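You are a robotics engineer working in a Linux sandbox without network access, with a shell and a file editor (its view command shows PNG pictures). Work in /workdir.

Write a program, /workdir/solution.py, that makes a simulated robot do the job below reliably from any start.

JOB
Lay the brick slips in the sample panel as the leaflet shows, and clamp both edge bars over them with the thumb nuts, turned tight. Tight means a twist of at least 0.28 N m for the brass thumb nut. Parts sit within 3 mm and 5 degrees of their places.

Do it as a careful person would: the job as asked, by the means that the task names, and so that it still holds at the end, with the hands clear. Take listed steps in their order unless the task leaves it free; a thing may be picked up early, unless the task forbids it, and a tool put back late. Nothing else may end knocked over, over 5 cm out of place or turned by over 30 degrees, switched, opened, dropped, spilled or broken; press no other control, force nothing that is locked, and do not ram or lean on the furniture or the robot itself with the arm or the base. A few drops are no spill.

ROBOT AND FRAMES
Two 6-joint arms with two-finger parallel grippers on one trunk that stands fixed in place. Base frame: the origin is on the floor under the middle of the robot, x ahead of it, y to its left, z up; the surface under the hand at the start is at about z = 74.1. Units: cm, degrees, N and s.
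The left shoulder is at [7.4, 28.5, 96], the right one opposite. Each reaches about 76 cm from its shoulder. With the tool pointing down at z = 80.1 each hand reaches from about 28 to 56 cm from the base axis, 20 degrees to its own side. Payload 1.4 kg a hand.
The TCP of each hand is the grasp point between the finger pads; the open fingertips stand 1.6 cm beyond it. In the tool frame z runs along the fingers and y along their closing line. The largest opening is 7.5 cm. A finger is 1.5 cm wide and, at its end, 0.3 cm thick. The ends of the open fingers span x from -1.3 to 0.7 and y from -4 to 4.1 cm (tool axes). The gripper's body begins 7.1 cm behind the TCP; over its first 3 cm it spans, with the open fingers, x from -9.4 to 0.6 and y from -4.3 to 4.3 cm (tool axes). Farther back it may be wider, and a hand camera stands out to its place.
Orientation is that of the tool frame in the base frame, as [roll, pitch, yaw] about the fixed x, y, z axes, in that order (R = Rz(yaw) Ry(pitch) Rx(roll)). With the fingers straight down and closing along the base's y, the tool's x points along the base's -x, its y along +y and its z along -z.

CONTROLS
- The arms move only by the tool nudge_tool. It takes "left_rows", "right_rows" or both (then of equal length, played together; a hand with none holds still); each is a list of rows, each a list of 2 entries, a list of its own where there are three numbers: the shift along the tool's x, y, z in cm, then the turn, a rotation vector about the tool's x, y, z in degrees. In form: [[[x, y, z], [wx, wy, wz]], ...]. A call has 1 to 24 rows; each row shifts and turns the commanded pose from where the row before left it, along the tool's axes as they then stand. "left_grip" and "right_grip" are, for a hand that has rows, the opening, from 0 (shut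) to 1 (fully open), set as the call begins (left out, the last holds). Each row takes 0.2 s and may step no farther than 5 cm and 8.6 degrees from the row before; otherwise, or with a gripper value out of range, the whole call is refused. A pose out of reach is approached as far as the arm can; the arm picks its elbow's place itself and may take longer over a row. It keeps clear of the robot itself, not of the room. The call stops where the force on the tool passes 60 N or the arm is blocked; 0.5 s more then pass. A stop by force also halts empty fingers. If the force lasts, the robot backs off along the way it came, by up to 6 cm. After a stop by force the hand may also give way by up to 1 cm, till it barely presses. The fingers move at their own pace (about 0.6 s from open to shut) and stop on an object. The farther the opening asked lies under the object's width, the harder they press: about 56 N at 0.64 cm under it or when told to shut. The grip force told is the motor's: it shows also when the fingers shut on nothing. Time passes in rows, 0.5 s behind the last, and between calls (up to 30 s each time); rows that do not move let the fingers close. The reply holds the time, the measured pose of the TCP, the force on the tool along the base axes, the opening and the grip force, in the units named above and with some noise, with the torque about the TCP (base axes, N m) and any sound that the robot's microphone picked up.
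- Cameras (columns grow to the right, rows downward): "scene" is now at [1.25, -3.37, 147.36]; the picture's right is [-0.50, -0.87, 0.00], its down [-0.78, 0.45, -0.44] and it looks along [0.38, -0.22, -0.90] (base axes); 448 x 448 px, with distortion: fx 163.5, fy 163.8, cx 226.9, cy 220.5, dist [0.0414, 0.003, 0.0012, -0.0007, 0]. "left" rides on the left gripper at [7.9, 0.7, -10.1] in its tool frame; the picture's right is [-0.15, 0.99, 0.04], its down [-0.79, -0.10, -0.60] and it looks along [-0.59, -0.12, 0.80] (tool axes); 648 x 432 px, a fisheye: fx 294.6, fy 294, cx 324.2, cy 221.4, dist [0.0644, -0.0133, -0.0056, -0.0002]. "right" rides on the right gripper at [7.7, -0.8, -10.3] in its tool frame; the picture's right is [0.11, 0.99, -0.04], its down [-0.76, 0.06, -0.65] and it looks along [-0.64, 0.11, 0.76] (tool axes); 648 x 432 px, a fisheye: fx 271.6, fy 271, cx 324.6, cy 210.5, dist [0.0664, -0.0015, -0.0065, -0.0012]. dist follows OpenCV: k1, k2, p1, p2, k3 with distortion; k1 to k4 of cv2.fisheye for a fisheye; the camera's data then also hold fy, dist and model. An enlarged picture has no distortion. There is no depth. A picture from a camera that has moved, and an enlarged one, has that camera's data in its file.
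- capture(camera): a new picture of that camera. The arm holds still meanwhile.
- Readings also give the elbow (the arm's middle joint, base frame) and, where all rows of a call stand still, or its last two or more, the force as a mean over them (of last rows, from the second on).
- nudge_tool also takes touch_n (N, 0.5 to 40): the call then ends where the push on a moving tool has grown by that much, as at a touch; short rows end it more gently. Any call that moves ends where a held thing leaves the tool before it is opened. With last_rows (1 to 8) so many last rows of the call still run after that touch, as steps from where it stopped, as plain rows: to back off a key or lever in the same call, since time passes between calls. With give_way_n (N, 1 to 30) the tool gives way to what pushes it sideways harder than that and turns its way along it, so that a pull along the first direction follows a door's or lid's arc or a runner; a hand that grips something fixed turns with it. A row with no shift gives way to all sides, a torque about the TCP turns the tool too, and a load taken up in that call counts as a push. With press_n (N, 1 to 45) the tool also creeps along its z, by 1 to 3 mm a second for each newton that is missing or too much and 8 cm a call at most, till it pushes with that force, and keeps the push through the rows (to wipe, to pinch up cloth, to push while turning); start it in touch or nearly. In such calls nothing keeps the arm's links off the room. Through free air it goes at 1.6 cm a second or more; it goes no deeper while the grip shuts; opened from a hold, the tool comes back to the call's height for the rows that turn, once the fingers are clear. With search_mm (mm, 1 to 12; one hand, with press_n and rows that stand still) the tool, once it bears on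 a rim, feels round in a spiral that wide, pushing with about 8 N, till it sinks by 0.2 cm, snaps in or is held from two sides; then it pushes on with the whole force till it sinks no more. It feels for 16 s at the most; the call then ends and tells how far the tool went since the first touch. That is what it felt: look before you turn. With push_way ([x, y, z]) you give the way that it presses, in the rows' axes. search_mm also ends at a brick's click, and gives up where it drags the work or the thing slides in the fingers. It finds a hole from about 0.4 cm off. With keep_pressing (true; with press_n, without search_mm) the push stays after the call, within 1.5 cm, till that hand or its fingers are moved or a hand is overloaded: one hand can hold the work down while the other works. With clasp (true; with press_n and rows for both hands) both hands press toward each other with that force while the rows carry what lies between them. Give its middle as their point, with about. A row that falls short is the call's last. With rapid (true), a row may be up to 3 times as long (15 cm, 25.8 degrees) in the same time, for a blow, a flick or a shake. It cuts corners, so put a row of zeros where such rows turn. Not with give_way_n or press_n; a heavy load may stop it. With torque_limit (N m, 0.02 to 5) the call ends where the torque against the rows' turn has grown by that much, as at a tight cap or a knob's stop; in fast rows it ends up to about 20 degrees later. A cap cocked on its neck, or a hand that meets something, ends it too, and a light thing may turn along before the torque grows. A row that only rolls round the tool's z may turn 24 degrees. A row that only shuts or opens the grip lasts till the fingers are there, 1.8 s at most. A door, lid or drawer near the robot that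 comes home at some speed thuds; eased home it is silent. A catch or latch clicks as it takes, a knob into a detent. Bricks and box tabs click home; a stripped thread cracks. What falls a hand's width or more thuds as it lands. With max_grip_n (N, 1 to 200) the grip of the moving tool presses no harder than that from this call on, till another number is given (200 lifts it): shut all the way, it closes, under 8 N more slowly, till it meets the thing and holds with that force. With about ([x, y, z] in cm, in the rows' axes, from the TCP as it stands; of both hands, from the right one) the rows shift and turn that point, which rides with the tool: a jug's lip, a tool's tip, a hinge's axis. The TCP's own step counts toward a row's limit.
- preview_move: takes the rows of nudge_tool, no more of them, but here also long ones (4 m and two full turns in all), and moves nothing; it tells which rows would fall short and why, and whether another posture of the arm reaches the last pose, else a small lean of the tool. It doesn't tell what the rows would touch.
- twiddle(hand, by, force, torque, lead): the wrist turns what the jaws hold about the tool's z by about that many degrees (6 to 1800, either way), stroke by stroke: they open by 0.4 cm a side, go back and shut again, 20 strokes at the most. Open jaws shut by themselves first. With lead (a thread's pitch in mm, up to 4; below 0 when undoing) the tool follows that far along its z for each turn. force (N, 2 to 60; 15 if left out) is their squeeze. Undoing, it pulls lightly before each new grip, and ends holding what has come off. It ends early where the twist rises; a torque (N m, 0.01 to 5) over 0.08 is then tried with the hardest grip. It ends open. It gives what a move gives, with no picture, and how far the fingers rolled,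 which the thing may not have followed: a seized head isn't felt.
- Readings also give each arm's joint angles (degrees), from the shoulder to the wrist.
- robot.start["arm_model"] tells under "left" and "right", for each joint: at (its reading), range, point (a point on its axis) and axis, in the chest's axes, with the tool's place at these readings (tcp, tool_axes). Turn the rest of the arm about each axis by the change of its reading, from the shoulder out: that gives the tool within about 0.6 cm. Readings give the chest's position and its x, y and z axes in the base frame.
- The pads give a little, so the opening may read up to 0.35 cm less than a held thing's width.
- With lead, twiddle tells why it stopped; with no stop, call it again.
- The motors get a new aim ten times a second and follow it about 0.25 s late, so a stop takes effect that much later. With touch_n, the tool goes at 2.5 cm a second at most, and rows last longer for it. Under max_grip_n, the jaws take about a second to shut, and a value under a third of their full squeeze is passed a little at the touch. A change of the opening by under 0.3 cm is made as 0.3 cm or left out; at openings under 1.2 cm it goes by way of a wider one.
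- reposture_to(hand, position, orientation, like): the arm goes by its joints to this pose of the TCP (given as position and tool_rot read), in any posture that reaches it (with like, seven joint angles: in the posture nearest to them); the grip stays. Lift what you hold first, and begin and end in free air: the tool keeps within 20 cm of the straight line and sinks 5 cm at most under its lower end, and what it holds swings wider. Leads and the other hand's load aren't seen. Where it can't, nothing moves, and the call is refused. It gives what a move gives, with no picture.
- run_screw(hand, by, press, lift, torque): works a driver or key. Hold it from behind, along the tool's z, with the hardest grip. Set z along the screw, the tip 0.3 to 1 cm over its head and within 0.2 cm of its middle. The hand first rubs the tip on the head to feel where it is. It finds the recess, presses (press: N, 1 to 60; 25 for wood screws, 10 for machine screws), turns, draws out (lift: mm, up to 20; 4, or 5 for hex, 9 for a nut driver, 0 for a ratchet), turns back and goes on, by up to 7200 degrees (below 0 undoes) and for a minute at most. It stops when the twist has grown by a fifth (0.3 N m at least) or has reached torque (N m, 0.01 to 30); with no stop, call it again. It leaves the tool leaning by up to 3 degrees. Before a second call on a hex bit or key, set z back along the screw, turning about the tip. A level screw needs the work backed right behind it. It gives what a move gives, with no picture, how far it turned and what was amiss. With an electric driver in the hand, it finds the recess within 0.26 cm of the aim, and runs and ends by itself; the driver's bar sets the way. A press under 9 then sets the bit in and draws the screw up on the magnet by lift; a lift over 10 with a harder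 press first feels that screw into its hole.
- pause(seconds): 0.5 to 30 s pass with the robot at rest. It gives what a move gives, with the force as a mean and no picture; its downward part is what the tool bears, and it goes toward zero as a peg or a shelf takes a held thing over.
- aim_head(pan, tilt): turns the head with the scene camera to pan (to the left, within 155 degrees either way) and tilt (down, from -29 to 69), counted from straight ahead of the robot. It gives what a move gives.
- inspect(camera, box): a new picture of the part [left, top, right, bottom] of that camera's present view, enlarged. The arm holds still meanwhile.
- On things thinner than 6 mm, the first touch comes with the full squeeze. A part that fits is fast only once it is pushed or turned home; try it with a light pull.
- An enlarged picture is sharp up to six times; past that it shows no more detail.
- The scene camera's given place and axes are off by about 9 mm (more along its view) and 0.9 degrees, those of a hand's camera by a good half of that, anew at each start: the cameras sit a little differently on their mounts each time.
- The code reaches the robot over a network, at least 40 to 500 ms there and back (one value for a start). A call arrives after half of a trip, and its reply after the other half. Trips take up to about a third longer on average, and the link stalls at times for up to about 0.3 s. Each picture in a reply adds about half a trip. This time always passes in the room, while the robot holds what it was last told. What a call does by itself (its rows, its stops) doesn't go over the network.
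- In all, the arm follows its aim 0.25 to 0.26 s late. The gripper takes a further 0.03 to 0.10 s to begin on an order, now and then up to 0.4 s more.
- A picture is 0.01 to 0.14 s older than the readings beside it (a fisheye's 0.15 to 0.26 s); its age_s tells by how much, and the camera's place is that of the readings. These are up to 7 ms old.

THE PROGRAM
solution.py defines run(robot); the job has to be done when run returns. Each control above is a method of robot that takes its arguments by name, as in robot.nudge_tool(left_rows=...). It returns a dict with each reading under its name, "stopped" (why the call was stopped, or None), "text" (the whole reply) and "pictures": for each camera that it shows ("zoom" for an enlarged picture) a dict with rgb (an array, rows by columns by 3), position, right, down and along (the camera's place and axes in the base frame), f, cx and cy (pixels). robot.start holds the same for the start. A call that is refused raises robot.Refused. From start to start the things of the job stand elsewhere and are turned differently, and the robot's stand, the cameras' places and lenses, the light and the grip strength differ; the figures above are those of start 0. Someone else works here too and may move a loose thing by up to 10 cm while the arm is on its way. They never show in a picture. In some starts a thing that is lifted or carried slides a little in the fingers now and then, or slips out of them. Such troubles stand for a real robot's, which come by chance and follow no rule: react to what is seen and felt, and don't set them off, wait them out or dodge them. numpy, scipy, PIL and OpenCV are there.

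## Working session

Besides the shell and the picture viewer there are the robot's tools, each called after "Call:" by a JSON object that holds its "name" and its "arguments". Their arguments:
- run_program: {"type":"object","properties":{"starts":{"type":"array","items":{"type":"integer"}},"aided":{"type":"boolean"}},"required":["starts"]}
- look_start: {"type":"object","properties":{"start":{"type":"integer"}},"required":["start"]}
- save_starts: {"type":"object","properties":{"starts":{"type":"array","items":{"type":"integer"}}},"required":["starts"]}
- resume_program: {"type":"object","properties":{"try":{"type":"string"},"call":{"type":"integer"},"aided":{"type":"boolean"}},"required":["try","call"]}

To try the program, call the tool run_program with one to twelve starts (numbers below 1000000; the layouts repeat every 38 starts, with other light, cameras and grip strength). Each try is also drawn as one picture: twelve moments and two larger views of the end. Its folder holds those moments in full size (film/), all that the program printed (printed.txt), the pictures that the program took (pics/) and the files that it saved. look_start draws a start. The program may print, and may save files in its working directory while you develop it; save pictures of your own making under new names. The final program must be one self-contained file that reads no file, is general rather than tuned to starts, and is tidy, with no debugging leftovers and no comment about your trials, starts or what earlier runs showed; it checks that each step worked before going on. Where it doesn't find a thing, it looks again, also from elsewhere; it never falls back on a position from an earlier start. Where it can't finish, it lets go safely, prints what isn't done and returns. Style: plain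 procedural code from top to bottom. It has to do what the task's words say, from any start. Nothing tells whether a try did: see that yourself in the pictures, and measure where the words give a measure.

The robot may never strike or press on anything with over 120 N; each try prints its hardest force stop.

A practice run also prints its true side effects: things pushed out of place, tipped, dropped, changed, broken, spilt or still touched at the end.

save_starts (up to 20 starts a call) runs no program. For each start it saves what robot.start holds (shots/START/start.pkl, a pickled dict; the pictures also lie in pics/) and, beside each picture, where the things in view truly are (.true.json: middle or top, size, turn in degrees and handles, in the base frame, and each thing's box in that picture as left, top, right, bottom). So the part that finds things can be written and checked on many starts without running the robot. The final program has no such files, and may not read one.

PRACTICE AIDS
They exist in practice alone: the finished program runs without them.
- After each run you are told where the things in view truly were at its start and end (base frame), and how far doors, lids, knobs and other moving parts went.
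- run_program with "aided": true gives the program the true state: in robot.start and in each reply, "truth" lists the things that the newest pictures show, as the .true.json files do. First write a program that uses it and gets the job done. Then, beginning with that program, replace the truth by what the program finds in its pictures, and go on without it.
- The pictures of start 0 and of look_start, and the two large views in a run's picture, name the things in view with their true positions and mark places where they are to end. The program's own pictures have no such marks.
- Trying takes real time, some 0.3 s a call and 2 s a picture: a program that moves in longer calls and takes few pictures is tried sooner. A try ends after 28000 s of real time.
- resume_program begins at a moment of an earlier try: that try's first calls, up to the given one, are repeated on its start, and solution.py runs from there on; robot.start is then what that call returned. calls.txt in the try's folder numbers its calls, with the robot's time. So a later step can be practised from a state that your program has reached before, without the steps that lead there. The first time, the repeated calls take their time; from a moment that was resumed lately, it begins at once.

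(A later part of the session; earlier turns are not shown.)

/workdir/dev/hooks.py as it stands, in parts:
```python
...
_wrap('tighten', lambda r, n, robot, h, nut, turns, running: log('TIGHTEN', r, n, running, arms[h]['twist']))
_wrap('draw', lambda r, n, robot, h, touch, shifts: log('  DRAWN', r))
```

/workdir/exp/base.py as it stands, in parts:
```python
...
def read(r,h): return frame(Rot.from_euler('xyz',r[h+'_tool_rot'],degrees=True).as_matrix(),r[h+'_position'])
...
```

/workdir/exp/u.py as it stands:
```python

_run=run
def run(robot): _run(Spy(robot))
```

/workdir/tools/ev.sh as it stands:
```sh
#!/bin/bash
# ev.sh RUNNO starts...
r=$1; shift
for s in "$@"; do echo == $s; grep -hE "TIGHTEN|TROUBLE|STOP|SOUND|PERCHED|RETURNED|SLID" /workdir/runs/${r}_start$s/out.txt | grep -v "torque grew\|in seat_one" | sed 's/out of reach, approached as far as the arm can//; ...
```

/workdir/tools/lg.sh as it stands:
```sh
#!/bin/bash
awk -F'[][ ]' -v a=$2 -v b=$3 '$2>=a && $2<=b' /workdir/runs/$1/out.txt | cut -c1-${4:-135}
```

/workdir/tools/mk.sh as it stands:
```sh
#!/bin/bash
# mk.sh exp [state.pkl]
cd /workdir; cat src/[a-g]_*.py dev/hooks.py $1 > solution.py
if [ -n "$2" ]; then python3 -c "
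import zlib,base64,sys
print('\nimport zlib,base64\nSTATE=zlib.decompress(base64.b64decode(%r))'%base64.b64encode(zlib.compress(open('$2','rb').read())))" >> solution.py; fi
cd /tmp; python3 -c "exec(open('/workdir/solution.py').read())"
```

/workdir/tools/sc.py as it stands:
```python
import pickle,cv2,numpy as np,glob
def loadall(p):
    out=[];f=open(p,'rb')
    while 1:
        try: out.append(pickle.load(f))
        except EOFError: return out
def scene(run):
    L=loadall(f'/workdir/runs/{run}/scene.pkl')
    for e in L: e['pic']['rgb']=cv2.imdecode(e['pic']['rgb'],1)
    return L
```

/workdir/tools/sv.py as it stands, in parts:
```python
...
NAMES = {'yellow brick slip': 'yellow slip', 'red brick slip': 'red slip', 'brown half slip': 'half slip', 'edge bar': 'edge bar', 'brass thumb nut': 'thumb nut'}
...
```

Call:
{"name": "run_program", "arguments": {"starts": [9,32,6,0,1,3,4,5], "aided": true}}

```text
start 9: the program crashed; ended at 610 s after 376 calls; force stops 0; side effects: none; picture: runs/041_start9/film.png
truly, at the start (base frame, cm): sample panel middle [33.7, -26.0, 75.8], turned -95.0 degrees; yellow brick slip middle [26.9, 21.5, 74.3], turned -103.0 degrees; yellow brick slip middle [34.5, 4.3, 74.3], turned 168.0 degrees; red brick slip middle [24.3, -74.2, 74.3], turned 99.0 degrees; red brick slip middle [26.1, -56.7, 74.3], turned -12.0 degrees; brown half slip middle [52.8, 17.8, 74.3], turned 90.0 degrees; brown half slip middle [36.6, 15.5, 74.3], turned 100.0 degrees; brown half slip middle [50.3, -47.7, 74.3], turned -75.0 degrees; brown half slip middle [46.7, -64.8, 74.3], turned 120.0 degrees; edge bar middle [18.5, -14.1, 74.0], turned -5.0 degrees; edge bar middle [16.9, -38.9, 74.0], turned -4.0 degrees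; brass thumb nut middle [56.4, -6.1, 74.3], turned -13.0 degrees; brass thumb nut middle [51.0, -30.5, 74.3], turned -32.0 degrees; leaflet middle [68.6, -30.5, 86.0], turned -98.0 degrees; fence nut middle [42.3, 34.7, 74.2], turned -85.0 degrees
truly, at the end (base frame, cm): sample panel middle [33.7, -26.0, 75.8], turned -95.0 degrees; yellow brick slip middle [34.7, -15.2, 75.6], turned -95.0 degrees; yellow brick slip middle [32.8, -37.0, 75.6], turned 85.0 degrees; red brick slip middle [26.5, -25.3, 75.6], turned -95.0 degrees; red brick slip middle [40.8, -26.5, 75.6], turned 85.0 degrees; brown half slip middle [42.4, -10.3, 75.6], turned 85.0 degrees; brown half slip middle [28.0, -9.1, 75.6], turned 85.0 degrees; brown half slip middle [39.5, -43.1, 75.6], turned -95.0 degrees; brown half slip middle [25.2, -41.9, 75.6], turned 85.0 degrees; edge bar middle [18.5, -14.1, 74.0], turned -5.0 degrees; edge bar middle [17.1, -50.5, 74.0], turned -6.0 degrees; brass thumb nut middle [56.4, -6.1, 74.3], turned -13.0 degrees; brass thumb nut middle [51.0, -30.5, 74.3], turned -32.0 degrees; cross screwdriver middle [34.7, 51.8, 75.0], turned 93.0 degrees
Traceback (most recent call last):
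  File "solution.py", line 1823, in run
    def run(robot): _run(Spy(robot))
                    ~~~~^^^^^^^^^^^^
  File "solution.py", line 1709, in run
    insist(robot, seat_one, unfinished[0])
    ~~~~~~^^^^^^^^^^^^^^^^^^^^^^^^^^^^^^^^
  File "solution.py", line 1682, in insist
    step(robot, *arguments)
    ~~~~^^^^^^^^^^^^^^^^^^^
  File "solution.py", line 1789, in g
    try: r = f(*a, **k)
             ~^^^^^^^^^
  File "solution.py", line 1649, in seat_one
    advance(robot, kind)
    ~~~~~~~^^^^^^^^^^^^^
  File "solution.py", line 1810, in advance
    return _adv(robot, kind)
  File "solution.py", line 1609, in advance
    slide(robot, hand, part, press, shift)
    ~~~~~^^^^^^^^^^^^^^^^^^^^^^^^^^^^^^^^^
  File "solution.py", line 1789, in g
    try: r = f(*a, **k)
             ~^^^^^^^^^
  File "solution.py", line 1374, in slide
    part["pose"] = pose(draw(robot, hand, before @ press, [shift], force)) @ before
                        ~~~~^^^^^^^^^^^^^^^^^^^^^^^^^^^^^^^^^^^^^^^^^^^^^
  File "solution.py", line 1791, in g
    after(r, _N[0] - n, *a, **k); return r
    ~~~~~^^^^^^^^^^^^^^^^^^^^^^^
TypeError: <lambda>() takes 6 positional arguments but 7 were given

start 32: the program crashed; ended at 668 s after 397 calls; force stops 0; side effects: none; picture: runs/041_start32/film.png
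truly, at the start (base frame, cm): sample panel middle [34.6, -16.5, 77.0], turned -89.0 degrees; yellow brick slip middle [25.8, 14.8, 75.5], turned -19.0 degrees; yellow brick slip middle [27.7, -47.7, 75.5], turned -6.0 degrees; red brick slip middle [25.4, 31.2, 75.5], turned 75.0 degrees; red brick slip middle [40.3, -61.2, 75.5], turned -168.0 degrees; brown half slip middle [58.3, 10.4, 75.5], turned -47.0 degrees; brown half slip middle [55.7, 23.7, 75.5], turned 26.0 degrees; brown half slip middle [24.7, -60.0, 75.5], turned -93.0 degrees; brown half slip middle [47.2, -46.8, 75.5], turned 9.0 degrees; edge bar middle [19.1, -3.2, 75.2], turned 2.0 degrees; edge bar middle [19.2, -28.7, 75.2], turned 8.0 degrees; brass thumb nut middle [48.3, -20.5, 75.5], turned 36.0 degrees; brass thumb nut middle [60.6, -43.9, 75.5], turned 167.0 degrees
truly, at the end (base frame, cm): sample panel middle [34.6, -16.5, 77.0], turned -89.0 degrees; yellow brick slip middle [34.4, -6.0, 76.7], turned -89.0 degrees; yellow brick slip middle [34.9, -26.9, 76.7], turned 91.0 degrees; red brick slip middle [27.6, -16.5, 76.7], turned -89.0 degrees; red brick slip middle [41.6, -16.4, 76.7], turned -89.0 degrees; brown half slip middle [27.4, -0.8, 76.7], turned -89.0 degrees; brown half slip middle [41.1, -0.4, 76.7], turned -89.0 degrees; brown half slip middle [41.9, -32.2, 76.7], turned -89.0 degrees; brown half slip middle [28.0, -32.4, 76.7], turned -89.0 degrees; edge bar middle [19.1, -3.2, 75.2], turned 2.0 degrees; edge bar middle [18.5, -40.7, 75.2], turned 8.0 degrees; brass thumb nut middle [48.3, -20.5, 75.5], turned 36.0 degrees; brass thumb nut middle [60.6, -43.9, 75.5], turned 167.0 degrees; cross screwdriver middle [21.8, 56.3, 76.3], turned 105.0 degrees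; fence nut middle [35.8, 45.3, 75.4], turned -139.0 degrees; fence nut middle [37.3, 51.5, 75.4], turned -122.0 degrees
Traceback (most recent call last):
  File "solution.py", line 1823, in run
    def run(robot): _run(Spy(robot))
                    ~~~~^^^^^^^^^^^^
  File "solution.py", line 1709, in run
    insist(robot, seat_one, unfinished[0])
    ~~~~~~^^^^^^^^^^^^^^^^^^^^^^^^^^^^^^^^
  File "solution.py", line 1682, in insist
    step(robot, *arguments)
    ~~~~^^^^^^^^^^^^^^^^^^^
  File "solution.py", line 1789, in g
    try: r = f(*a, **k)
             ~^^^^^^^^^
  File "solution.py", line 1649, in seat_one
    advance(robot, kind)
    ~~~~~~~^^^^^^^^^^^^^
  File "solution.py", line 1810, in advance
    return _adv(robot, kind)
  File "solution.py", line 1609, in advance
    slide(robot, hand, part, press, shift)
    ~~~~~^^^^^^^^^^^^^^^^^^^^^^^^^^^^^^^^^
  File "solution.py", line 1789, in g
    try: r = f(*a, **k)
             ~^^^^^^^^^
  File "solution.py", line 1374, in slide
    part["pose"] = pose(draw(robot, hand, before @ press, [shift], force)) @ before
                        ~~~~^^^^^^^^^^^^^^^^^^^^^^^^^^^^^^^^^^^^^^^^^^^^^
  File "solution.py", line 1791, in g
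    after(r, _N[0] - n, *a, **k); return r
    ~~~~~^^^^^^^^^^^^^^^^^^^^^^^
TypeError: <lambda>() takes 6 positional arguments but 7 were given

start 6: the program crashed; ended at 367 s after 177 calls; force stops 0; side effects: none; picture: runs/041_start6/film.png
truly, at the start (base frame, cm): sample panel middle [37.1, -26.7, 76.8], turned -95.0 degrees; yellow brick slip middle [45.7, 20.8, 75.5], turned -20.0 degrees; yellow brick slip middle [26.5, -54.9, 75.5], turned 10.0 degrees; red brick slip middle [28.8, -66.2, 75.5], turned 171.0 degrees; red brick slip middle [21.7, -39.3, 75.5], turned -96.0 degrees; brown half slip middle [75.1, -8.8, 75.5], turned -128.0 degrees; brown half slip middle [43.4, 9.0, 75.5], turned -80.0 degrees; brown half slip middle [64.9, -66.7, 75.5], turned -138.0 degrees; brown half slip middle [45.8, -68.7, 75.5], turned 3.0 degrees; edge bar middle [22.2, -17.3, 75.3], turned -4.0 degrees; edge bar middle [29.2, 10.4, 75.3], turned -7.0 degrees; brass thumb nut middle [57.7, -16.1, 75.5], turned 34.0 degrees; brass thumb nut middle [59.4, -20.9, 75.5], turned 169.0 degrees
truly, at the end (base frame, cm): sample panel middle [37.1, -26.7, 76.8], turned -95.0 degrees; yellow brick slip middle [38.0, -17.3, 76.6], turned -95.0 degrees; yellow brick slip middle [36.3, -36.2, 76.6], turned -95.0 degrees; red brick slip middle [43.4, -27.2, 76.6], turned -95.0 degrees; red brick slip middle [21.7, -49.5, 75.5], turned -97.0 degrees; brown half slip middle [75.1, -8.8, 75.5], turned -128.0 degrees; brown half slip middle [43.4, 9.0, 75.5], turned -80.0 degrees; brown half slip middle [64.9, -66.7, 75.5], turned -138.0 degrees; brown half slip middle [45.8, -68.7, 75.5], turned 3.0 degrees; edge bar middle [22.2, -17.3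, 75.3], turned -4.0 degrees; edge bar middle [29.2, 10.4, 75.3], turned -7.0 degrees; brass thumb nut middle [57.7, -16.1, 75.5], turned 34.0 degrees; brass thumb nut middle [59.4, -20.9, 75.5], turned 169.0 degrees
Traceback (most recent call last):
  File "solution.py", line 1823, in run
    def run(robot): _run(Spy(robot))
                    ~~~~^^^^^^^^^^^^
  File "solution.py", line 1709, in run
    insist(robot, seat_one, unfinished[0])
    ~~~~~~^^^^^^^^^^^^^^^^^^^^^^^^^^^^^^^^
  File "solution.py", line 1682, in insist
    step(robot, *arguments)
    ~~~~^^^^^^^^^^^^^^^^^^^
  File "solution.py", line 1789, in g
    try: r = f(*a, **k)
             ~^^^^^^^^^
  File "solution.py", line 1649, in seat_one
    advance(robot, kind)
    ~~~~~~~^^^^^^^^^^^^^
  File "solution.py", line 1810, in advance
    return _adv(robot, kind)
  File "solution.py", line 1609, in advance
    slide(robot, hand, part, press, shift)
    ~~~~~^^^^^^^^^^^^^^^^^^^^^^^^^^^^^^^^^
  File "solution.py", line 1789, in g
    try: r = f(*a, **k)
             ~^^^^^^^^^
  File "solution.py", line 1374, in slide
    part["pose"] = pose(draw(robot, hand, before @ press, [shift], force)) @ before
                        ~~~~^^^^^^^^^^^^^^^^^^^^^^^^^^^^^^^^^^^^^^^^^^^^^
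  File "solution.py", line 1791, in g
    after(r, _N[0] - n, *a, **k); return r
    ~~~~~^^^^^^^^^^^^^^^^^^^^^^^
TypeError: <lambda>() takes 6 positional arguments but 7 were given

start 0: the program crashed; ended at 571 s after 300 calls; force stops 0; side effects: none; picture: runs/041_start0/film.png
truly, at the start (base frame, cm): sample panel middle [38.7, -32.9, 76.2], turned -103.0 degrees; yellow brick slip middle [39.0, 1.1, 74.8], turned -132.0 degrees; yellow brick slip middle [29.7, -61.9, 74.8], turned -6.0 degrees; red brick slip middle [41.2, 16.2, 74.8], turned 177.0 degrees; red brick slip middle [25.8, -73.3, 74.8], turned 147.0 degrees; brown half slip middle [52.3, -0.8, 74.8], turned 161.0 degrees; brown half slip middle [55.7, 10.6, 74.8], turned 46.0 degrees; brown half slip middle [54.4, -76.7, 74.8], turned -28.0 degrees; brown half slip middle [50.4, -65.8, 74.8], turned -140.0 degrees; edge bar middle [24.2, -14.0, 74.6], turned -14.0 degrees; edge bar middle [23.4, -35.7, 74.6], turned -15.0 degrees; brass thumb nut middle [53.1, -49.5, 74.8], turned 83.0 degrees; brass thumb nut middle [56.9, -16.5, 74.8], turned 111.0 degrees; fence nut middle [48.9, 30.4, 74.9], turned -96.0 degrees; cross screwdriver middle [36.0, 39.8, 75.6], turned 55.0 degrees
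truly, at the end (base frame, cm): sample panel middle [38.7, -32.9, 76.2], turned -103.0 degrees; yellow brick slip middle [40.8, -23.4, 76.0], turned -103.0 degrees; yellow brick slip middle [36.5, -42.6, 76.0], turned -103.0 degrees; red brick slip middle [32.3, -31.6, 76.0], turned 77.0 degrees; red brick slip middle [45.1, -34.3, 76.0], turned -103.0 degrees; brown half slip middle [35.7, -17.2, 76.0], turned 77.0 degrees; brown half slip middle [41.7, -48.8, 76.0], turned 77.0 degrees; brown half slip middle [54.4, -76.7, 74.8], turned -28.0 degrees; brown half slip middle [40.4, -65.5, 74.8], turned -141.0 degrees; edge bar middle [24.2, -14.0, 74.6], turned -14.0 degrees; edge bar middle [23.4, -35.7, 74.6], turned -15.0 degrees; brass thumb nut middle [53.1, -49.5, 74.8], turned 83.0 degrees; brass thumb nut middle [56.9, -16.5, 74.8], turned 111.0 degrees; cross screwdriver middle [36.0, 39.8, 75.6], turned 55.0 degrees
Traceback (most recent call last):
  File "solution.py", line 1823, in run
    def run(robot): _run(Spy(robot))
                    ~~~~^^^^^^^^^^^^
  File "solution.py", line 1709, in run
    insist(robot, seat_one, unfinished[0])
    ~~~~~~^^^^^^^^^^^^^^^^^^^^^^^^^^^^^^^^
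  File "solution.py", line 1682, in insist
    step(robot, *arguments)
    ~~~~^^^^^^^^^^^^^^^^^^^
  File "solution.py", line 1789, in g
    try: r = f(*a, **k)
             ~^^^^^^^^^
  File "solution.py", line 1649, in seat_one
    advance(robot, kind)
    ~~~~~~~^^^^^^^^^^^^^
  File "solution.py", line 1810, in advance
    return _adv(robot, kind)
  File "solution.py", line 1609, in advance
    slide(robot, hand, part, press, shift)
    ~~~~~^^^^^^^^^^^^^^^^^^^^^^^^^^^^^^^^^
  File "solution.py", line 1789, in g
    try: r = f(*a, **k)
             ~^^^^^^^^^
  File "solution.py", line 1374, in slide
    part["pose"] = pose(draw(robot, hand, before @ press, [shift], force)) @ before
                        ~~~~^^^^^^^^^^^^^^^^^^^^^^^^^^^^^^^^^^^^^^^^^^^^^
  File "solution.py", line 1791, in g
    after(r, _N[0] - n, *a, **k); return r
    ~~~~~^^^^^^^^^^^^^^^^^^^^^^^
TypeError: <lambda>() takes 6 positional arguments but 7 were given

start 1: the program crashed; ended at 580 s after 342 calls; force stops 0; side effects: none; picture: runs/041_start1/film.png
truly, at the start (base frame, cm): sample panel middle [42.6, -17.7, 76.9], turned -84.0 degrees; yellow brick slip middle [34.6, 29.2, 75.3], turned 86.0 degrees; yellow brick slip middle [38.9, -58.4, 75.3], turned 16.0 degrees; red brick slip middle [33.5, 13.3, 75.3], turned -1.0 degrees; red brick slip middle [39.3, -47.7, 75.3], turned -1.0 degrees; brown half slip middle [45.6, 26.8, 75.3], turned -179.0 degrees; brown half slip middle [62.5, 18.1, 75.3], turned -18.0 degrees; brown half slip middle [71.1, -43.7, 75.3], turned 169.0 degrees; brown half slip middle [59.6, -58.6, 75.3], turned 84.0 degrees; edge bar middle [24.1, -5.2, 75.0], turned 6.0 degrees; edge bar middle [28.3, -31.0, 75.0], turned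 8.0 degrees; brass thumb nut middle [59.0, -15.8, 75.3], turned 70.0 degrees; brass thumb nut middle [60.0, -20.7, 75.3], turned 54.0 degrees; leaflet middle [72.9, -14.7, 88.5], turned -84.0 degrees; fence nut middle [39.2, 45.9, 75.2], turned -129.0 degrees
truly, at the end (base frame, cm): sample panel middle [42.6, -17.7, 76.9], turned -84.0 degrees; yellow brick slip middle [41.5, -6.7, 76.6], turned -84.0 degrees; yellow brick slip middle [43.7, -28.6, 76.6], turned -84.0 degrees; red brick slip middle [49.9, -17.1, 76.6], turned 96.0 degrees; red brick slip middle [35.5, -18.5, 76.6], turned 96.0 degrees; brown half slip middle [33.7, -2.0, 76.6], turned 96.0 degrees; brown half slip middle [48.2, -0.7, 76.6], turned -84.0 degrees; brown half slip middle [71.1, -43.7, 75.3], turned 169.0 degrees; brown half slip middle [49.5, -52.6, 75.3], turned 84.0 degrees; edge bar middle [24.1, -5.2, 75.0], turned 6.0 degrees; edge bar middle [28.3, -31.0, 75.0], turned 8.0 degrees; brass thumb nut middle [59.0, -15.8, 75.3], turned 70.0 degrees; brass thumb nut middle [60.0, -20.7, 75.3], turned 54.0 degrees; cross screwdriver middle [22.5, 52.2, 76.0], turned 103.0 degrees; fence nut middle [38.5, 52.4, 75.2], turned -25.0 degrees; fence nut middle [39.2, 45.9, 75.2], turned -129.0 degrees
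Traceback (most recent call last):
  File "solution.py", line 1823, in run
    def run(robot): _run(Spy(robot))
                    ~~~~^^^^^^^^^^^^
  File "solution.py", line 1709, in run
    insist(robot, seat_one, unfinished[0])
    ~~~~~~^^^^^^^^^^^^^^^^^^^^^^^^^^^^^^^^
  File "solution.py", line 1682, in insist
    step(robot, *arguments)
    ~~~~^^^^^^^^^^^^^^^^^^^
  File "solution.py", line 1789, in g
    try: r = f(*a, **k)
             ~^^^^^^^^^
  File "solution.py", line 1649, in seat_one
    advance(robot, kind)
    ~~~~~~~^^^^^^^^^^^^^
  File "solution.py", line 1810, in advance
    return _adv(robot, kind)
  File "solution.py", line 1609, in advance
    slide(robot, hand, part, press, shift)
    ~~~~~^^^^^^^^^^^^^^^^^^^^^^^^^^^^^^^^^
  File "solution.py", line 1789, in g
    try: r = f(*a, **k)
             ~^^^^^^^^^
  File "solution.py", line 1374, in slide
    part["pose"] = pose(draw(robot, hand, before @ press, [shift], force)) @ before
                        ~~~~^^^^^^^^^^^^^^^^^^^^^^^^^^^^^^^^^^^^^^^^^^^^^
  File "solution.py", line 1791, in g
    after(r, _N[0] - n, *a, **k); return r
    ~~~~~^^^^^^^^^^^^^^^^^^^^^^^
TypeError: <lambda>() takes 6 positional arguments but 7 were given

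start 3: the program crashed; ended at 804 s after 471 calls; force stops 0; side effects: none; picture: runs/041_start3/film.png
truly, at the start (base frame, cm): sample panel middle [38.4, -14.8, 75.8], turned -95.0 degrees; yellow brick slip middle [33.3, 24.9, 74.4], turned -7.0 degrees; yellow brick slip middle [28.5, -45.0, 74.4], turned 8.0 degrees; red brick slip middle [34.3, 15.9, 74.4], turned -12.0 degrees; red brick slip middle [29.4, -61.2, 74.4], turned 142.0 degrees; brown half slip middle [57.2, 7.5, 74.4], turned -113.0 degrees; brown half slip middle [34.4, 36.2, 74.4], turned -109.0 degrees; brown half slip middle [59.3, -42.6, 74.4], turned 7.0 degrees; brown half slip middle [52.2, -57.6, 74.4], turned -150.0 degrees; edge bar middle [24.8, -1.5, 74.1], turned -5.0 degrees; edge bar middle [21.9, -25.5, 74.1], turned -5.0 degrees; brass thumb nut middle [52.1, 17.8, 74.4], turned -47.0 degrees; brass thumb nut middle [36.4, -50.8, 74.4], turned 133.0 degrees; leaflet middle [68.6, -17.3, 86.3], turned -95.0 degrees; fence nut middle [46.3, 46.8, 74.3], turned -141.0 degrees
truly, at the end (base frame, cm): sample panel middle [38.3, -14.8, 75.8], turned -95.0 degrees; yellow brick slip middle [39.2, -4.4, 75.6], turned -95.0 degrees; yellow brick slip middle [37.6, -25.4, 75.6], turned 85.0 degrees; red brick slip middle [31.5, -14.3, 75.6], turned -95.0 degrees; red brick slip middle [45.3, -15.3, 75.6], turned -95.0 degrees; brown half slip middle [30.2, -30.0, 75.6], turned -95.0 degrees; brown half slip middle [32.7, 1.5, 75.6], turned 85.0 degrees; brown half slip middle [46.5, 0.2, 75.6], turned 85.0 degrees; brown half slip middle [44.0, -31.1, 75.6], turned -95.0 degrees; edge bar middle [36.6, -36.6, 76.9], turned -94.0 degrees; edge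 bar middle [23.8, -12.9, 74.1], turned -4.0 degrees; brass thumb nut middle [52.1, 17.8, 74.4], turned -47.0 degrees; brass thumb nut middle [36.4, -50.8, 74.4], turned 133.0 degrees; cross screwdriver middle [38.7, 62.4, 75.1], turned 82.0 degrees
Traceback (most recent call last):
  File "solution.py", line 1823, in run
    def run(robot): _run(Spy(robot))
                    ~~~~^^^^^^^^^^^^
  File "solution.py", line 1709, in run
    insist(robot, seat_one, unfinished[0])
    ~~~~~~^^^^^^^^^^^^^^^^^^^^^^^^^^^^^^^^
  File "solution.py", line 1682, in insist
    step(robot, *arguments)
    ~~~~^^^^^^^^^^^^^^^^^^^
  File "solution.py", line 1789, in g
    try: r = f(*a, **k)
             ~^^^^^^^^^
  File "solution.py", line 1649, in seat_one
    advance(robot, kind)
    ~~~~~~~^^^^^^^^^^^^^
  File "solution.py", line 1810, in advance
    return _adv(robot, kind)
  File "solution.py", line 1609, in advance
    slide(robot, hand, part, press, shift)
    ~~~~~^^^^^^^^^^^^^^^^^^^^^^^^^^^^^^^^^
  File "solution.py", line 1789, in g
    try: r = f(*a, **k)
             ~^^^^^^^^^
  File "solution.py", line 1374, in slide
    part["pose"] = pose(draw(robot, hand, before @ press, [shift], force)) @ before
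                        ~~~~^^^^^^^^^^^^^^^^^^^^^^^^^^^^^^^^^^^^^^^^^^^^^
  File "solution.py", line 1791, in g
    after(r, _N[0] - n, *a, **k); return r
    ~~~~~^^^^^^^^^^^^^^^^^^^^^^^
TypeError: <lambda>() takes 6 positional arguments but 7 were given

start 4: the program crashed; ended at 678 s after 394 calls; force stops 0; side effects: none; picture: runs/041_start4/film.png
truly, at the start (base frame, cm): sample panel middle [35.6, -31.4, 75.4], turned -94.0 degrees; yellow brick slip middle [32.1, -61.7, 73.8], turned -180.0 degrees; yellow brick slip middle [36.1, -1.8, 73.8], turned 174.0 degrees; red brick slip middle [34.1, 8.9, 73.8], turned -13.0 degrees; red brick slip middle [24.2, -72.4, 73.8], turned -14.0 degrees; brown half slip middle [32.0, 20.7, 73.8], turned 0.0 degrees; brown half slip middle [56.2, -0.3, 73.8], turned -159.0 degrees; brown half slip middle [56.2, -58.5, 73.8], turned -3.0 degrees; brown half slip middle [44.9, -74.1, 73.8], turned -41.0 degrees; edge bar middle [20.6, -16.6, 73.6], turned -7.0 degrees; edge bar middle [18.9, -44.3, 73.6], turned -9.0 degrees; brass thumb nut middle [56.6, -12.2, 73.8], turned 17.0 degrees; brass thumb nut middle [46.2, -63.6, 73.8], turned 5.0 degrees; fence nut middle [45.8, 29.6, 73.8], turned -123.0 degrees
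truly, at the end (base frame, cm): sample panel middle [35.6, -31.4, 75.4], turned -94.0 degrees; yellow brick slip middle [34.8, -42.1, 75.1], turned 86.0 degrees; yellow brick slip middle [36.6, -20.6, 75.1], turned -94.0 degrees; red brick slip middle [28.5, -30.9, 75.1], turned -94.0 degrees; red brick slip middle [42.8, -31.9, 75.1], turned 86.0 degrees; brown half slip middle [29.9, -14.6, 75.1], turned -94.0 degrees; brown half slip middle [41.4, -48.0, 75.1], turned 86.0 degrees; brown half slip middle [43.9, -15.9, 75.1], turned 86.0 degrees; brown half slip middle [27.3, -47.1, 75.1], turned -94.0 degrees; edge bar middle [20.9, -11.1, 73.6], turned -5.0 degrees; edge bar middle [33.9, -53.7, 76.4], turned 86.0 degrees; brass thumb nut middle [56.6, -12.2, 73.8], turned 17.0 degrees; brass thumb nut middle [46.2, -63.6, 73.8], turned 5.0 degrees; fence nut middle [45.8, 29.6, 73.8], turned -123.0 degrees; cross screwdriver middle [38.8, 46.7, 74.5], turned 43.0 degrees
Traceback (most recent call last):
  File "solution.py", line 1823, in run
    def run(robot): _run(Spy(robot))
                    ~~~~^^^^^^^^^^^^
  File "solution.py", line 1709, in run
    insist(robot, seat_one, unfinished[0])
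    ~~~~~~^^^^^^^^^^^^^^^^^^^^^^^^^^^^^^^^
  File "solution.py", line 1682, in insist
    step(robot, *arguments)
    ~~~~^^^^^^^^^^^^^^^^^^^
  File "solution.py", line 1789, in g
    try: r = f(*a, **k)
             ~^^^^^^^^^
  File "solution.py", line 1649, in seat_one
    advance(robot, kind)
    ~~~~~~~^^^^^^^^^^^^^
  File "solution.py", line 1810, in advance
    return _adv(robot, kind)
  File "solution.py", line 1609, in advance
    slide(robot, hand, part, press, shift)
    ~~~~~^^^^^^^^^^^^^^^^^^^^^^^^^^^^^^^^^
  File "solution.py", line 1789, in g
    try: r = f(*a, **k)
             ~^^^^^^^^^
  File "solution.py", line 1374, in slide
    part["pose"] = pose(draw(robot, hand, before @ press, [shift], force)) @ before
                        ~~~~^^^^^^^^^^^^^^^^^^^^^^^^^^^^^^^^^^^^^^^^^^^^^
  File "solution.py", line 1791, in g
    after(r, _N[0] - n, *a, **k); return r
    ~~~~~^^^^^^^^^^^^^^^^^^^^^^^
TypeError: <lambda>() takes 6 positional arguments but 7 were given

start 5: the program crashed; ended at 650 s after 363 calls; force stops 0; side effects: none; picture: runs/041_start5/film.png
truly, at the start (base frame, cm): sample panel middle [37.0, -19.5, 76.1], turned -95.0 degrees; yellow brick slip middle [28.4, -48.4, 74.6], turned 174.0 degrees; yellow brick slip middle [32.8, 11.8, 74.6], turned 160.0 degrees; red brick slip middle [31.0, 32.5, 74.6], turned 106.0 degrees; red brick slip middle [25.0, -65.1, 74.6], turned -80.0 degrees; brown half slip middle [46.4, 20.5, 74.6], turned 117.0 degrees; brown half slip middle [72.1, 1.6, 74.6], turned -67.0 degrees; brown half slip middle [52.5, -43.1, 74.6], turned 94.0 degrees; brown half slip middle [55.6, -55.4, 74.6], turned 157.0 degrees; edge bar middle [22.2, -4.2, 74.3], turned 2.0 degrees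; edge bar middle [20.0, -28.5, 74.3], turned -2.0 degrees; brass thumb nut middle [54.6, -1.2, 74.6], turned -48.0 degrees; brass thumb nut middle [50.0, -29.0, 74.6], turned -170.0 degrees; leaflet middle [71.0, -28.6, 86.4], turned -89.0 degrees
truly, at the end (base frame, cm): sample panel middle [37.0, -19.5, 76.1], turned -95.0 degrees; yellow brick slip middle [36.1, -29.9, 75.8], turned -95.0 degrees; yellow brick slip middle [38.0, -9.1, 75.8], turned 85.0 degrees; red brick slip middle [30.2, -19.0, 75.8], turned 85.0 degrees; red brick slip middle [43.8, -20.0, 75.8], turned 85.0 degrees; brown half slip middle [31.5, -3.3, 75.8], turned 85.0 degrees; brown half slip middle [62.2, 8.4, 74.6], turned -67.0 degrees; brown half slip middle [42.5, -35.8, 75.8], turned 85.0 degrees; brown half slip middle [28.7, -34.7, 75.8], turned 85.0 degrees; edge bar middle [22.2, -4.2, 74.3], turned 2.0 degrees; edge bar middle [20.0, -28.5, 74.3], turned -2.0 degrees; brass thumb nut middle [54.6, -1.2, 74.6], turned -48.0 degrees; brass thumb nut middle [50.0, -29.0, 74.6], turned -170.0 degrees; handle knob middle [56.1, 43.2, 76.4], turned -53.0 degrees; fence nut middle [45.1, 41.8, 74.6], turned -129.0 degrees; fence nut middle [47.2, 48.8, 74.6], turned -127.0 degrees
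Traceback (most recent call last):
  File "solution.py", line 1823, in run
    def run(robot): _run(Spy(robot))
                    ~~~~^^^^^^^^^^^^
  File "solution.py", line 1709, in run
    insist(robot, seat_one, unfinished[0])
    ~~~~~~^^^^^^^^^^^^^^^^^^^^^^^^^^^^^^^^
  File "solution.py", line 1682, in insist
    step(robot, *arguments)
    ~~~~^^^^^^^^^^^^^^^^^^^
  File "solution.py", line 1789, in g
    try: r = f(*a, **k)
             ~^^^^^^^^^
  File "solution.py", line 1649, in seat_one
    advance(robot, kind)
    ~~~~~~~^^^^^^^^^^^^^
  File "solution.py", line 1810, in advance
    return _adv(robot, kind)
  File "solution.py", line 1609, in advance
    slide(robot, hand, part, press, shift)
    ~~~~~^^^^^^^^^^^^^^^^^^^^^^^^^^^^^^^^^
  File "solution.py", line 1789, in g
    try: r = f(*a, **k)
             ~^^^^^^^^^
  File "solution.py", line 1374, in slide
    part["pose"] = pose(draw(robot, hand, before @ press, [shift], force)) @ before
                        ~~~~^^^^^^^^^^^^^^^^^^^^^^^^^^^^^^^^^^^^^^^^^^^^^
  File "solution.py", line 1791, in g
    after(r, _N[0] - n, *a, **k); return r
    ~~~~~^^^^^^^^^^^^^^^^^^^^^^^
TypeError: <lambda>() takes 6 positional arguments but 7 were given
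```

```bash
cd /workdir && sed -i "s/lambda r, n, robot, h, touch, shifts: log/lambda r, n, robot, h, *a: log/" dev/hooks.py; N=8 tools/ev.sh 041 9 32 6 0 1 3 4 5; tools/lg.sh 036_start17 463 600 150 | grep -E "TROUBLE|STOP|SURVEY|SEARCH|STARTED|TIGHT|SCREWED|PICKED|RETURN|fit_part"| head -60; cat runs/036_start17/printed.txt
```

```text
== 9
== 32
[223 t390] PERCHED [-0.34  0.02  0.38 -0.    2.1  -0.18] true [-0.12  0.06  0.08  0.  ]
[232 t404] PERCHED [-0.33 -0.    0.37 -0.01  2.11 -0.35] true [-0.12 -0.04  0.08  0.  ]
== 6
== 0
== 1
[235 t411] PERCHED [ 0.26  0.03  0.37  0.01 -2.02 -0.28] true [0.16 0.02 0.11 0.  ]
== 3
[322 t575] PERCHED [-0.02  0.07  0.34  0.01  4.49  0.31] true [0.07 0.1  0.09 0.  ]
== 4
== 5
[463 t753] STOP nudge_tool stopped in row 9 (left hand): the held thing left the tool; the commanded pose is now the measured one
[463 t753] TROUBLE in travel the arm did not arrive
[463 t753] TROUBLE in start_nut the arm did not arrive
[463 t753] TROUBLE in screw_on the arm did not arrive
[463 t753] TROUBLE in seat_one the arm did not arrive
[471 t765] SURVEY [0, 1, 2, 3, 4, 5, 6, 7, 8, 9] [ 38.46 -12.9   74.53] [('t', [61.5, -29.1]), ('t', [40.6, 14.0])] 
[474 t780]    fit#344 fit_part 0.63 [ 0.44  0.29 -0.43 -0.08  0.04  0.  ]
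[476 t782]    fit#345 fit_part 0.46 [ 0.05  0.22 -0.17 -0.05  0.09  0.  ]
[476 t782]    fit#346 fit_part 0.55 [ 0.11  0.37 -0.46 -0.17  0.13 -0.  ]
[476 t782]    fit#347 fit_part 0.58 [ 0.16  0.49 -0.66 -0.17  0.1   0.  ]
[476 t782]    fit#348 fit_part 0.49 [-0.    0.12 -0.05 -0.02  0.03 -0.  ]
[489 t797] TROUBLE in pick_up the fingers do not get round the thumb nut
[489 t797] TROUBLE in seat_one the fingers do not get round the thumb nut
[497 t810] SURVEY [0, 1, 2, 3, 4, 5, 6, 7, 8, 9] [ 38.46 -12.9   74.53] [('t', [61.5, -29.1]), ('t', [40.6, 14.0])] 
[500 t824]    fit#349 fit_part 0.67 [ 0.39  0.21 -0.38 -0.1   0.03  0.  ]
[502 t826]    fit#350 fit_part 0.36 [-0.01  0.03 -0.06  0.02 -0.02  0.  ]
[502 t826]    fit#351 fit_part 0.34 [ 0.02  0.14 -0.18 -0.09  0.01 -0.  ]
[502 t826]    fit#352 fit_part 0.52 [ 0.16  0.52 -0.62 -0.17  0.11  0.  ]
[502 t826]    fit#353 fit_part 0.36 [-0.02  0.01 -0.03  0.01 -0.    0.  ]
[517 t844]    fit#354 fit_part 0.12 [ 0.    0.    0.   -0.    0.12 -0.  ]
[517 t844]    fit#355 fit_part 0.46 [ 0.11 -0.28 -0.    0.12  0.01 -0.  ]
[517 t844] PICKED left thumb nut 20 vs plan [ 0.08 -0.39 -0.27  0.08 -0.11  0.02] open 2.52 2.7003508771929825
[519 t847]    fit#356 fit_part 0.34 [-0.   -0.    0.    0.   -0.06  0.  ]
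[519 t847]    fit#357 fit_part 0.38 [ 0.14 -0.26 -0.   -0.09  0.03  0.  ]
[522 t850]    fit#359 fit_part 0.37 [-0.    0.   -0.   -0.    0.01  0.  ]
[522 t850]    fit#360 fit_part 0.40 [-0.02  0.02 -0.01 -0.04  0.04 -0.  ]
[524 t851]    fit#362 fit_part 0.35 [-0.    0.   -0.   -0.    0.02 -0.  ]
[524 t851]    fit#363 fit_part 0.47 [-0.13  0.49  0.01 -0.07 -0.06 -0.  ]
[529 t856]    fit#365 fit_part 0.37 [ 0.    0.    0.   -0.   -0.08  0.  ]
[529 t856]    fit#366 fit_part 0.21 [ 0.26  0.    0.    0.06  0.08 -0.  ]
[533 t859]    fit#368 fit_part 0.40 [ 0.    0.    0.   -0.   -0.07 -0.  ]
[533 t859]    fit#369 fit_part 0.44 [ 0.13  0.61  0.    0.01  0.02 -0.  ]
[539 t872] STARTED left 10 22 126 -18 true [ -0.22  -0.18   1.38 179.  ]
[581 t1004] STOP nudge_tool stopped in row 9 (left hand): the torque grew by the amount asked; the commanded pose is now the measured one
[586 t1010] TIGHTEN True 5 0.06 0.53
[588 t1013] SCREWED left 10 71
[593 t1032]    fit#371 fit_part 0.83 [ 0.03 -0.16  0.22  0.02 -0.08  0.  ]
[595 t1034]    fit#372 fit_part 0.75 [-0.06 -0.04 -0.    0.02 -0.1   0.  ]
A step failed: the arm did not arrive.
A step failed: the fingers do not get round the thumb nut.
The panel is laid and both thumb nuts are tight.
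```

```bash
cd /workdir; cat tools/fz.py; python3 tools/fz.py 036_start17 70 344 345 349 350 354 359 371 372
```

```text
import sys,cv2,numpy as np
sys.path.insert(0,'/workdir/tools');from mont import mont;from fits import loadall
# zoomed crops round the overlay: fz.py run half ids...
L=loadall('/workdir/runs/'+sys.argv[1]+'/fits.pkl');h=int(sys.argv[2]);ims=[]
for i in map(int,sys.argv[3:]):
    im=cv2.imdecode(L[i],1);g=np.argwhere((im[...,1].astype(int)-im[...,0]>70)&(im[...,1].astype(int)-im[...,2]>70))
    c=np.clip((g.min(0)+g.max(0))//2 if len(g) else [216,324],h,np.array(im.shape[:2])-h)
    z=cv2.resize(im[c[0]-h:c[0]+h,c[1]-h:c[1]+h],(400,400),interpolation=cv2.INTER_CUBIC);cv2.putText(z,str(i),(3,15),0,.6,(0,255,255),2);ims.append(z)
mont(ims,'/tmp/a.png',min(3,len(ims)))
```

View /tmp/a.png

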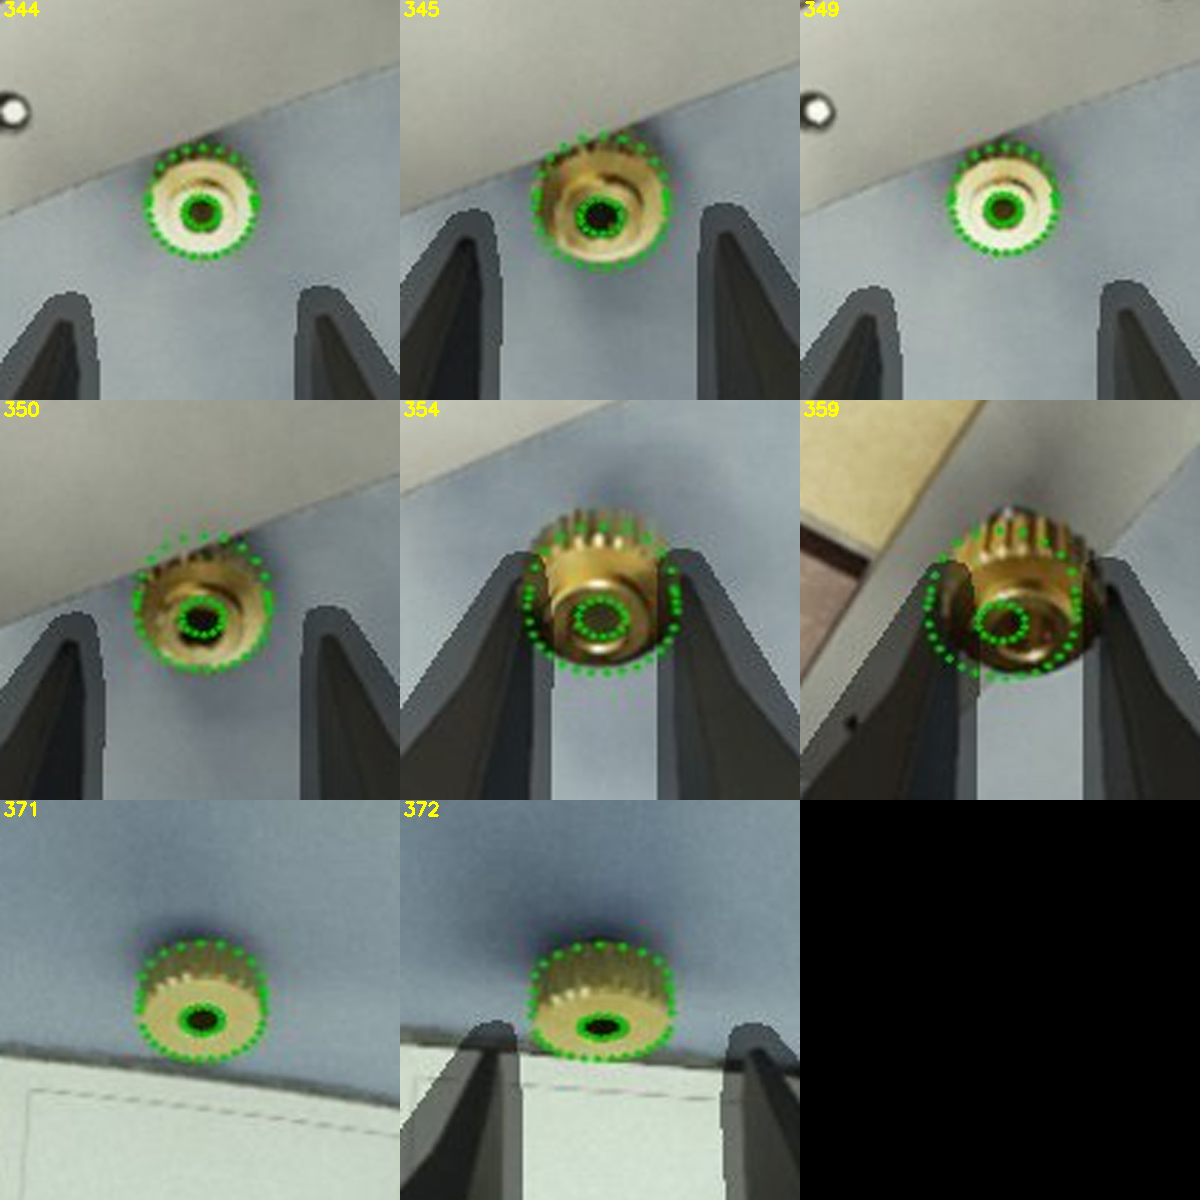

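```bash
cd /workdir && tools/mk.sh exp/u.py && cat > /tmp/t.py <<'E'
exec(open('/workdir/tools/sv.py').read())
for r in sorted(glob.glob('/workdir/runs/03[6-8]*/scene.pkl')):
    r=r.split('/')[-2];S={}
    for e in scene(r):
        for t in e['truth'] or []:
            if t['name'] in NAMES and t['tilt']>3: S.setdefault((t['name'],t['tilt'],tuple(t['centre'])),e['n'])
    if S: print(r,S)
E
python3 /tmp/t.py
```

```text
036_start17 {('brass thumb nut', 180, (41.2, 14.6, 74.6)): 468, ('brass thumb nut', 180, (41.1, 14.7, 74.6)): 494, ('brass thumb nut', 180, (36.5, 9.5, 78.4)): 681}
036_start26 {('brass thumb nut', 90, (73.3, -42.7, 75.9)): 457}
036_start33 {('brass thumb nut', 90, (68.5, -51.4, 74.4)): 523}
036_start34 {('brown half slip', 4, (44.5, -3.8, 77.0)): 340, ('brown half slip', 4, (44.5, -3.9, 77.0)): 612}
```

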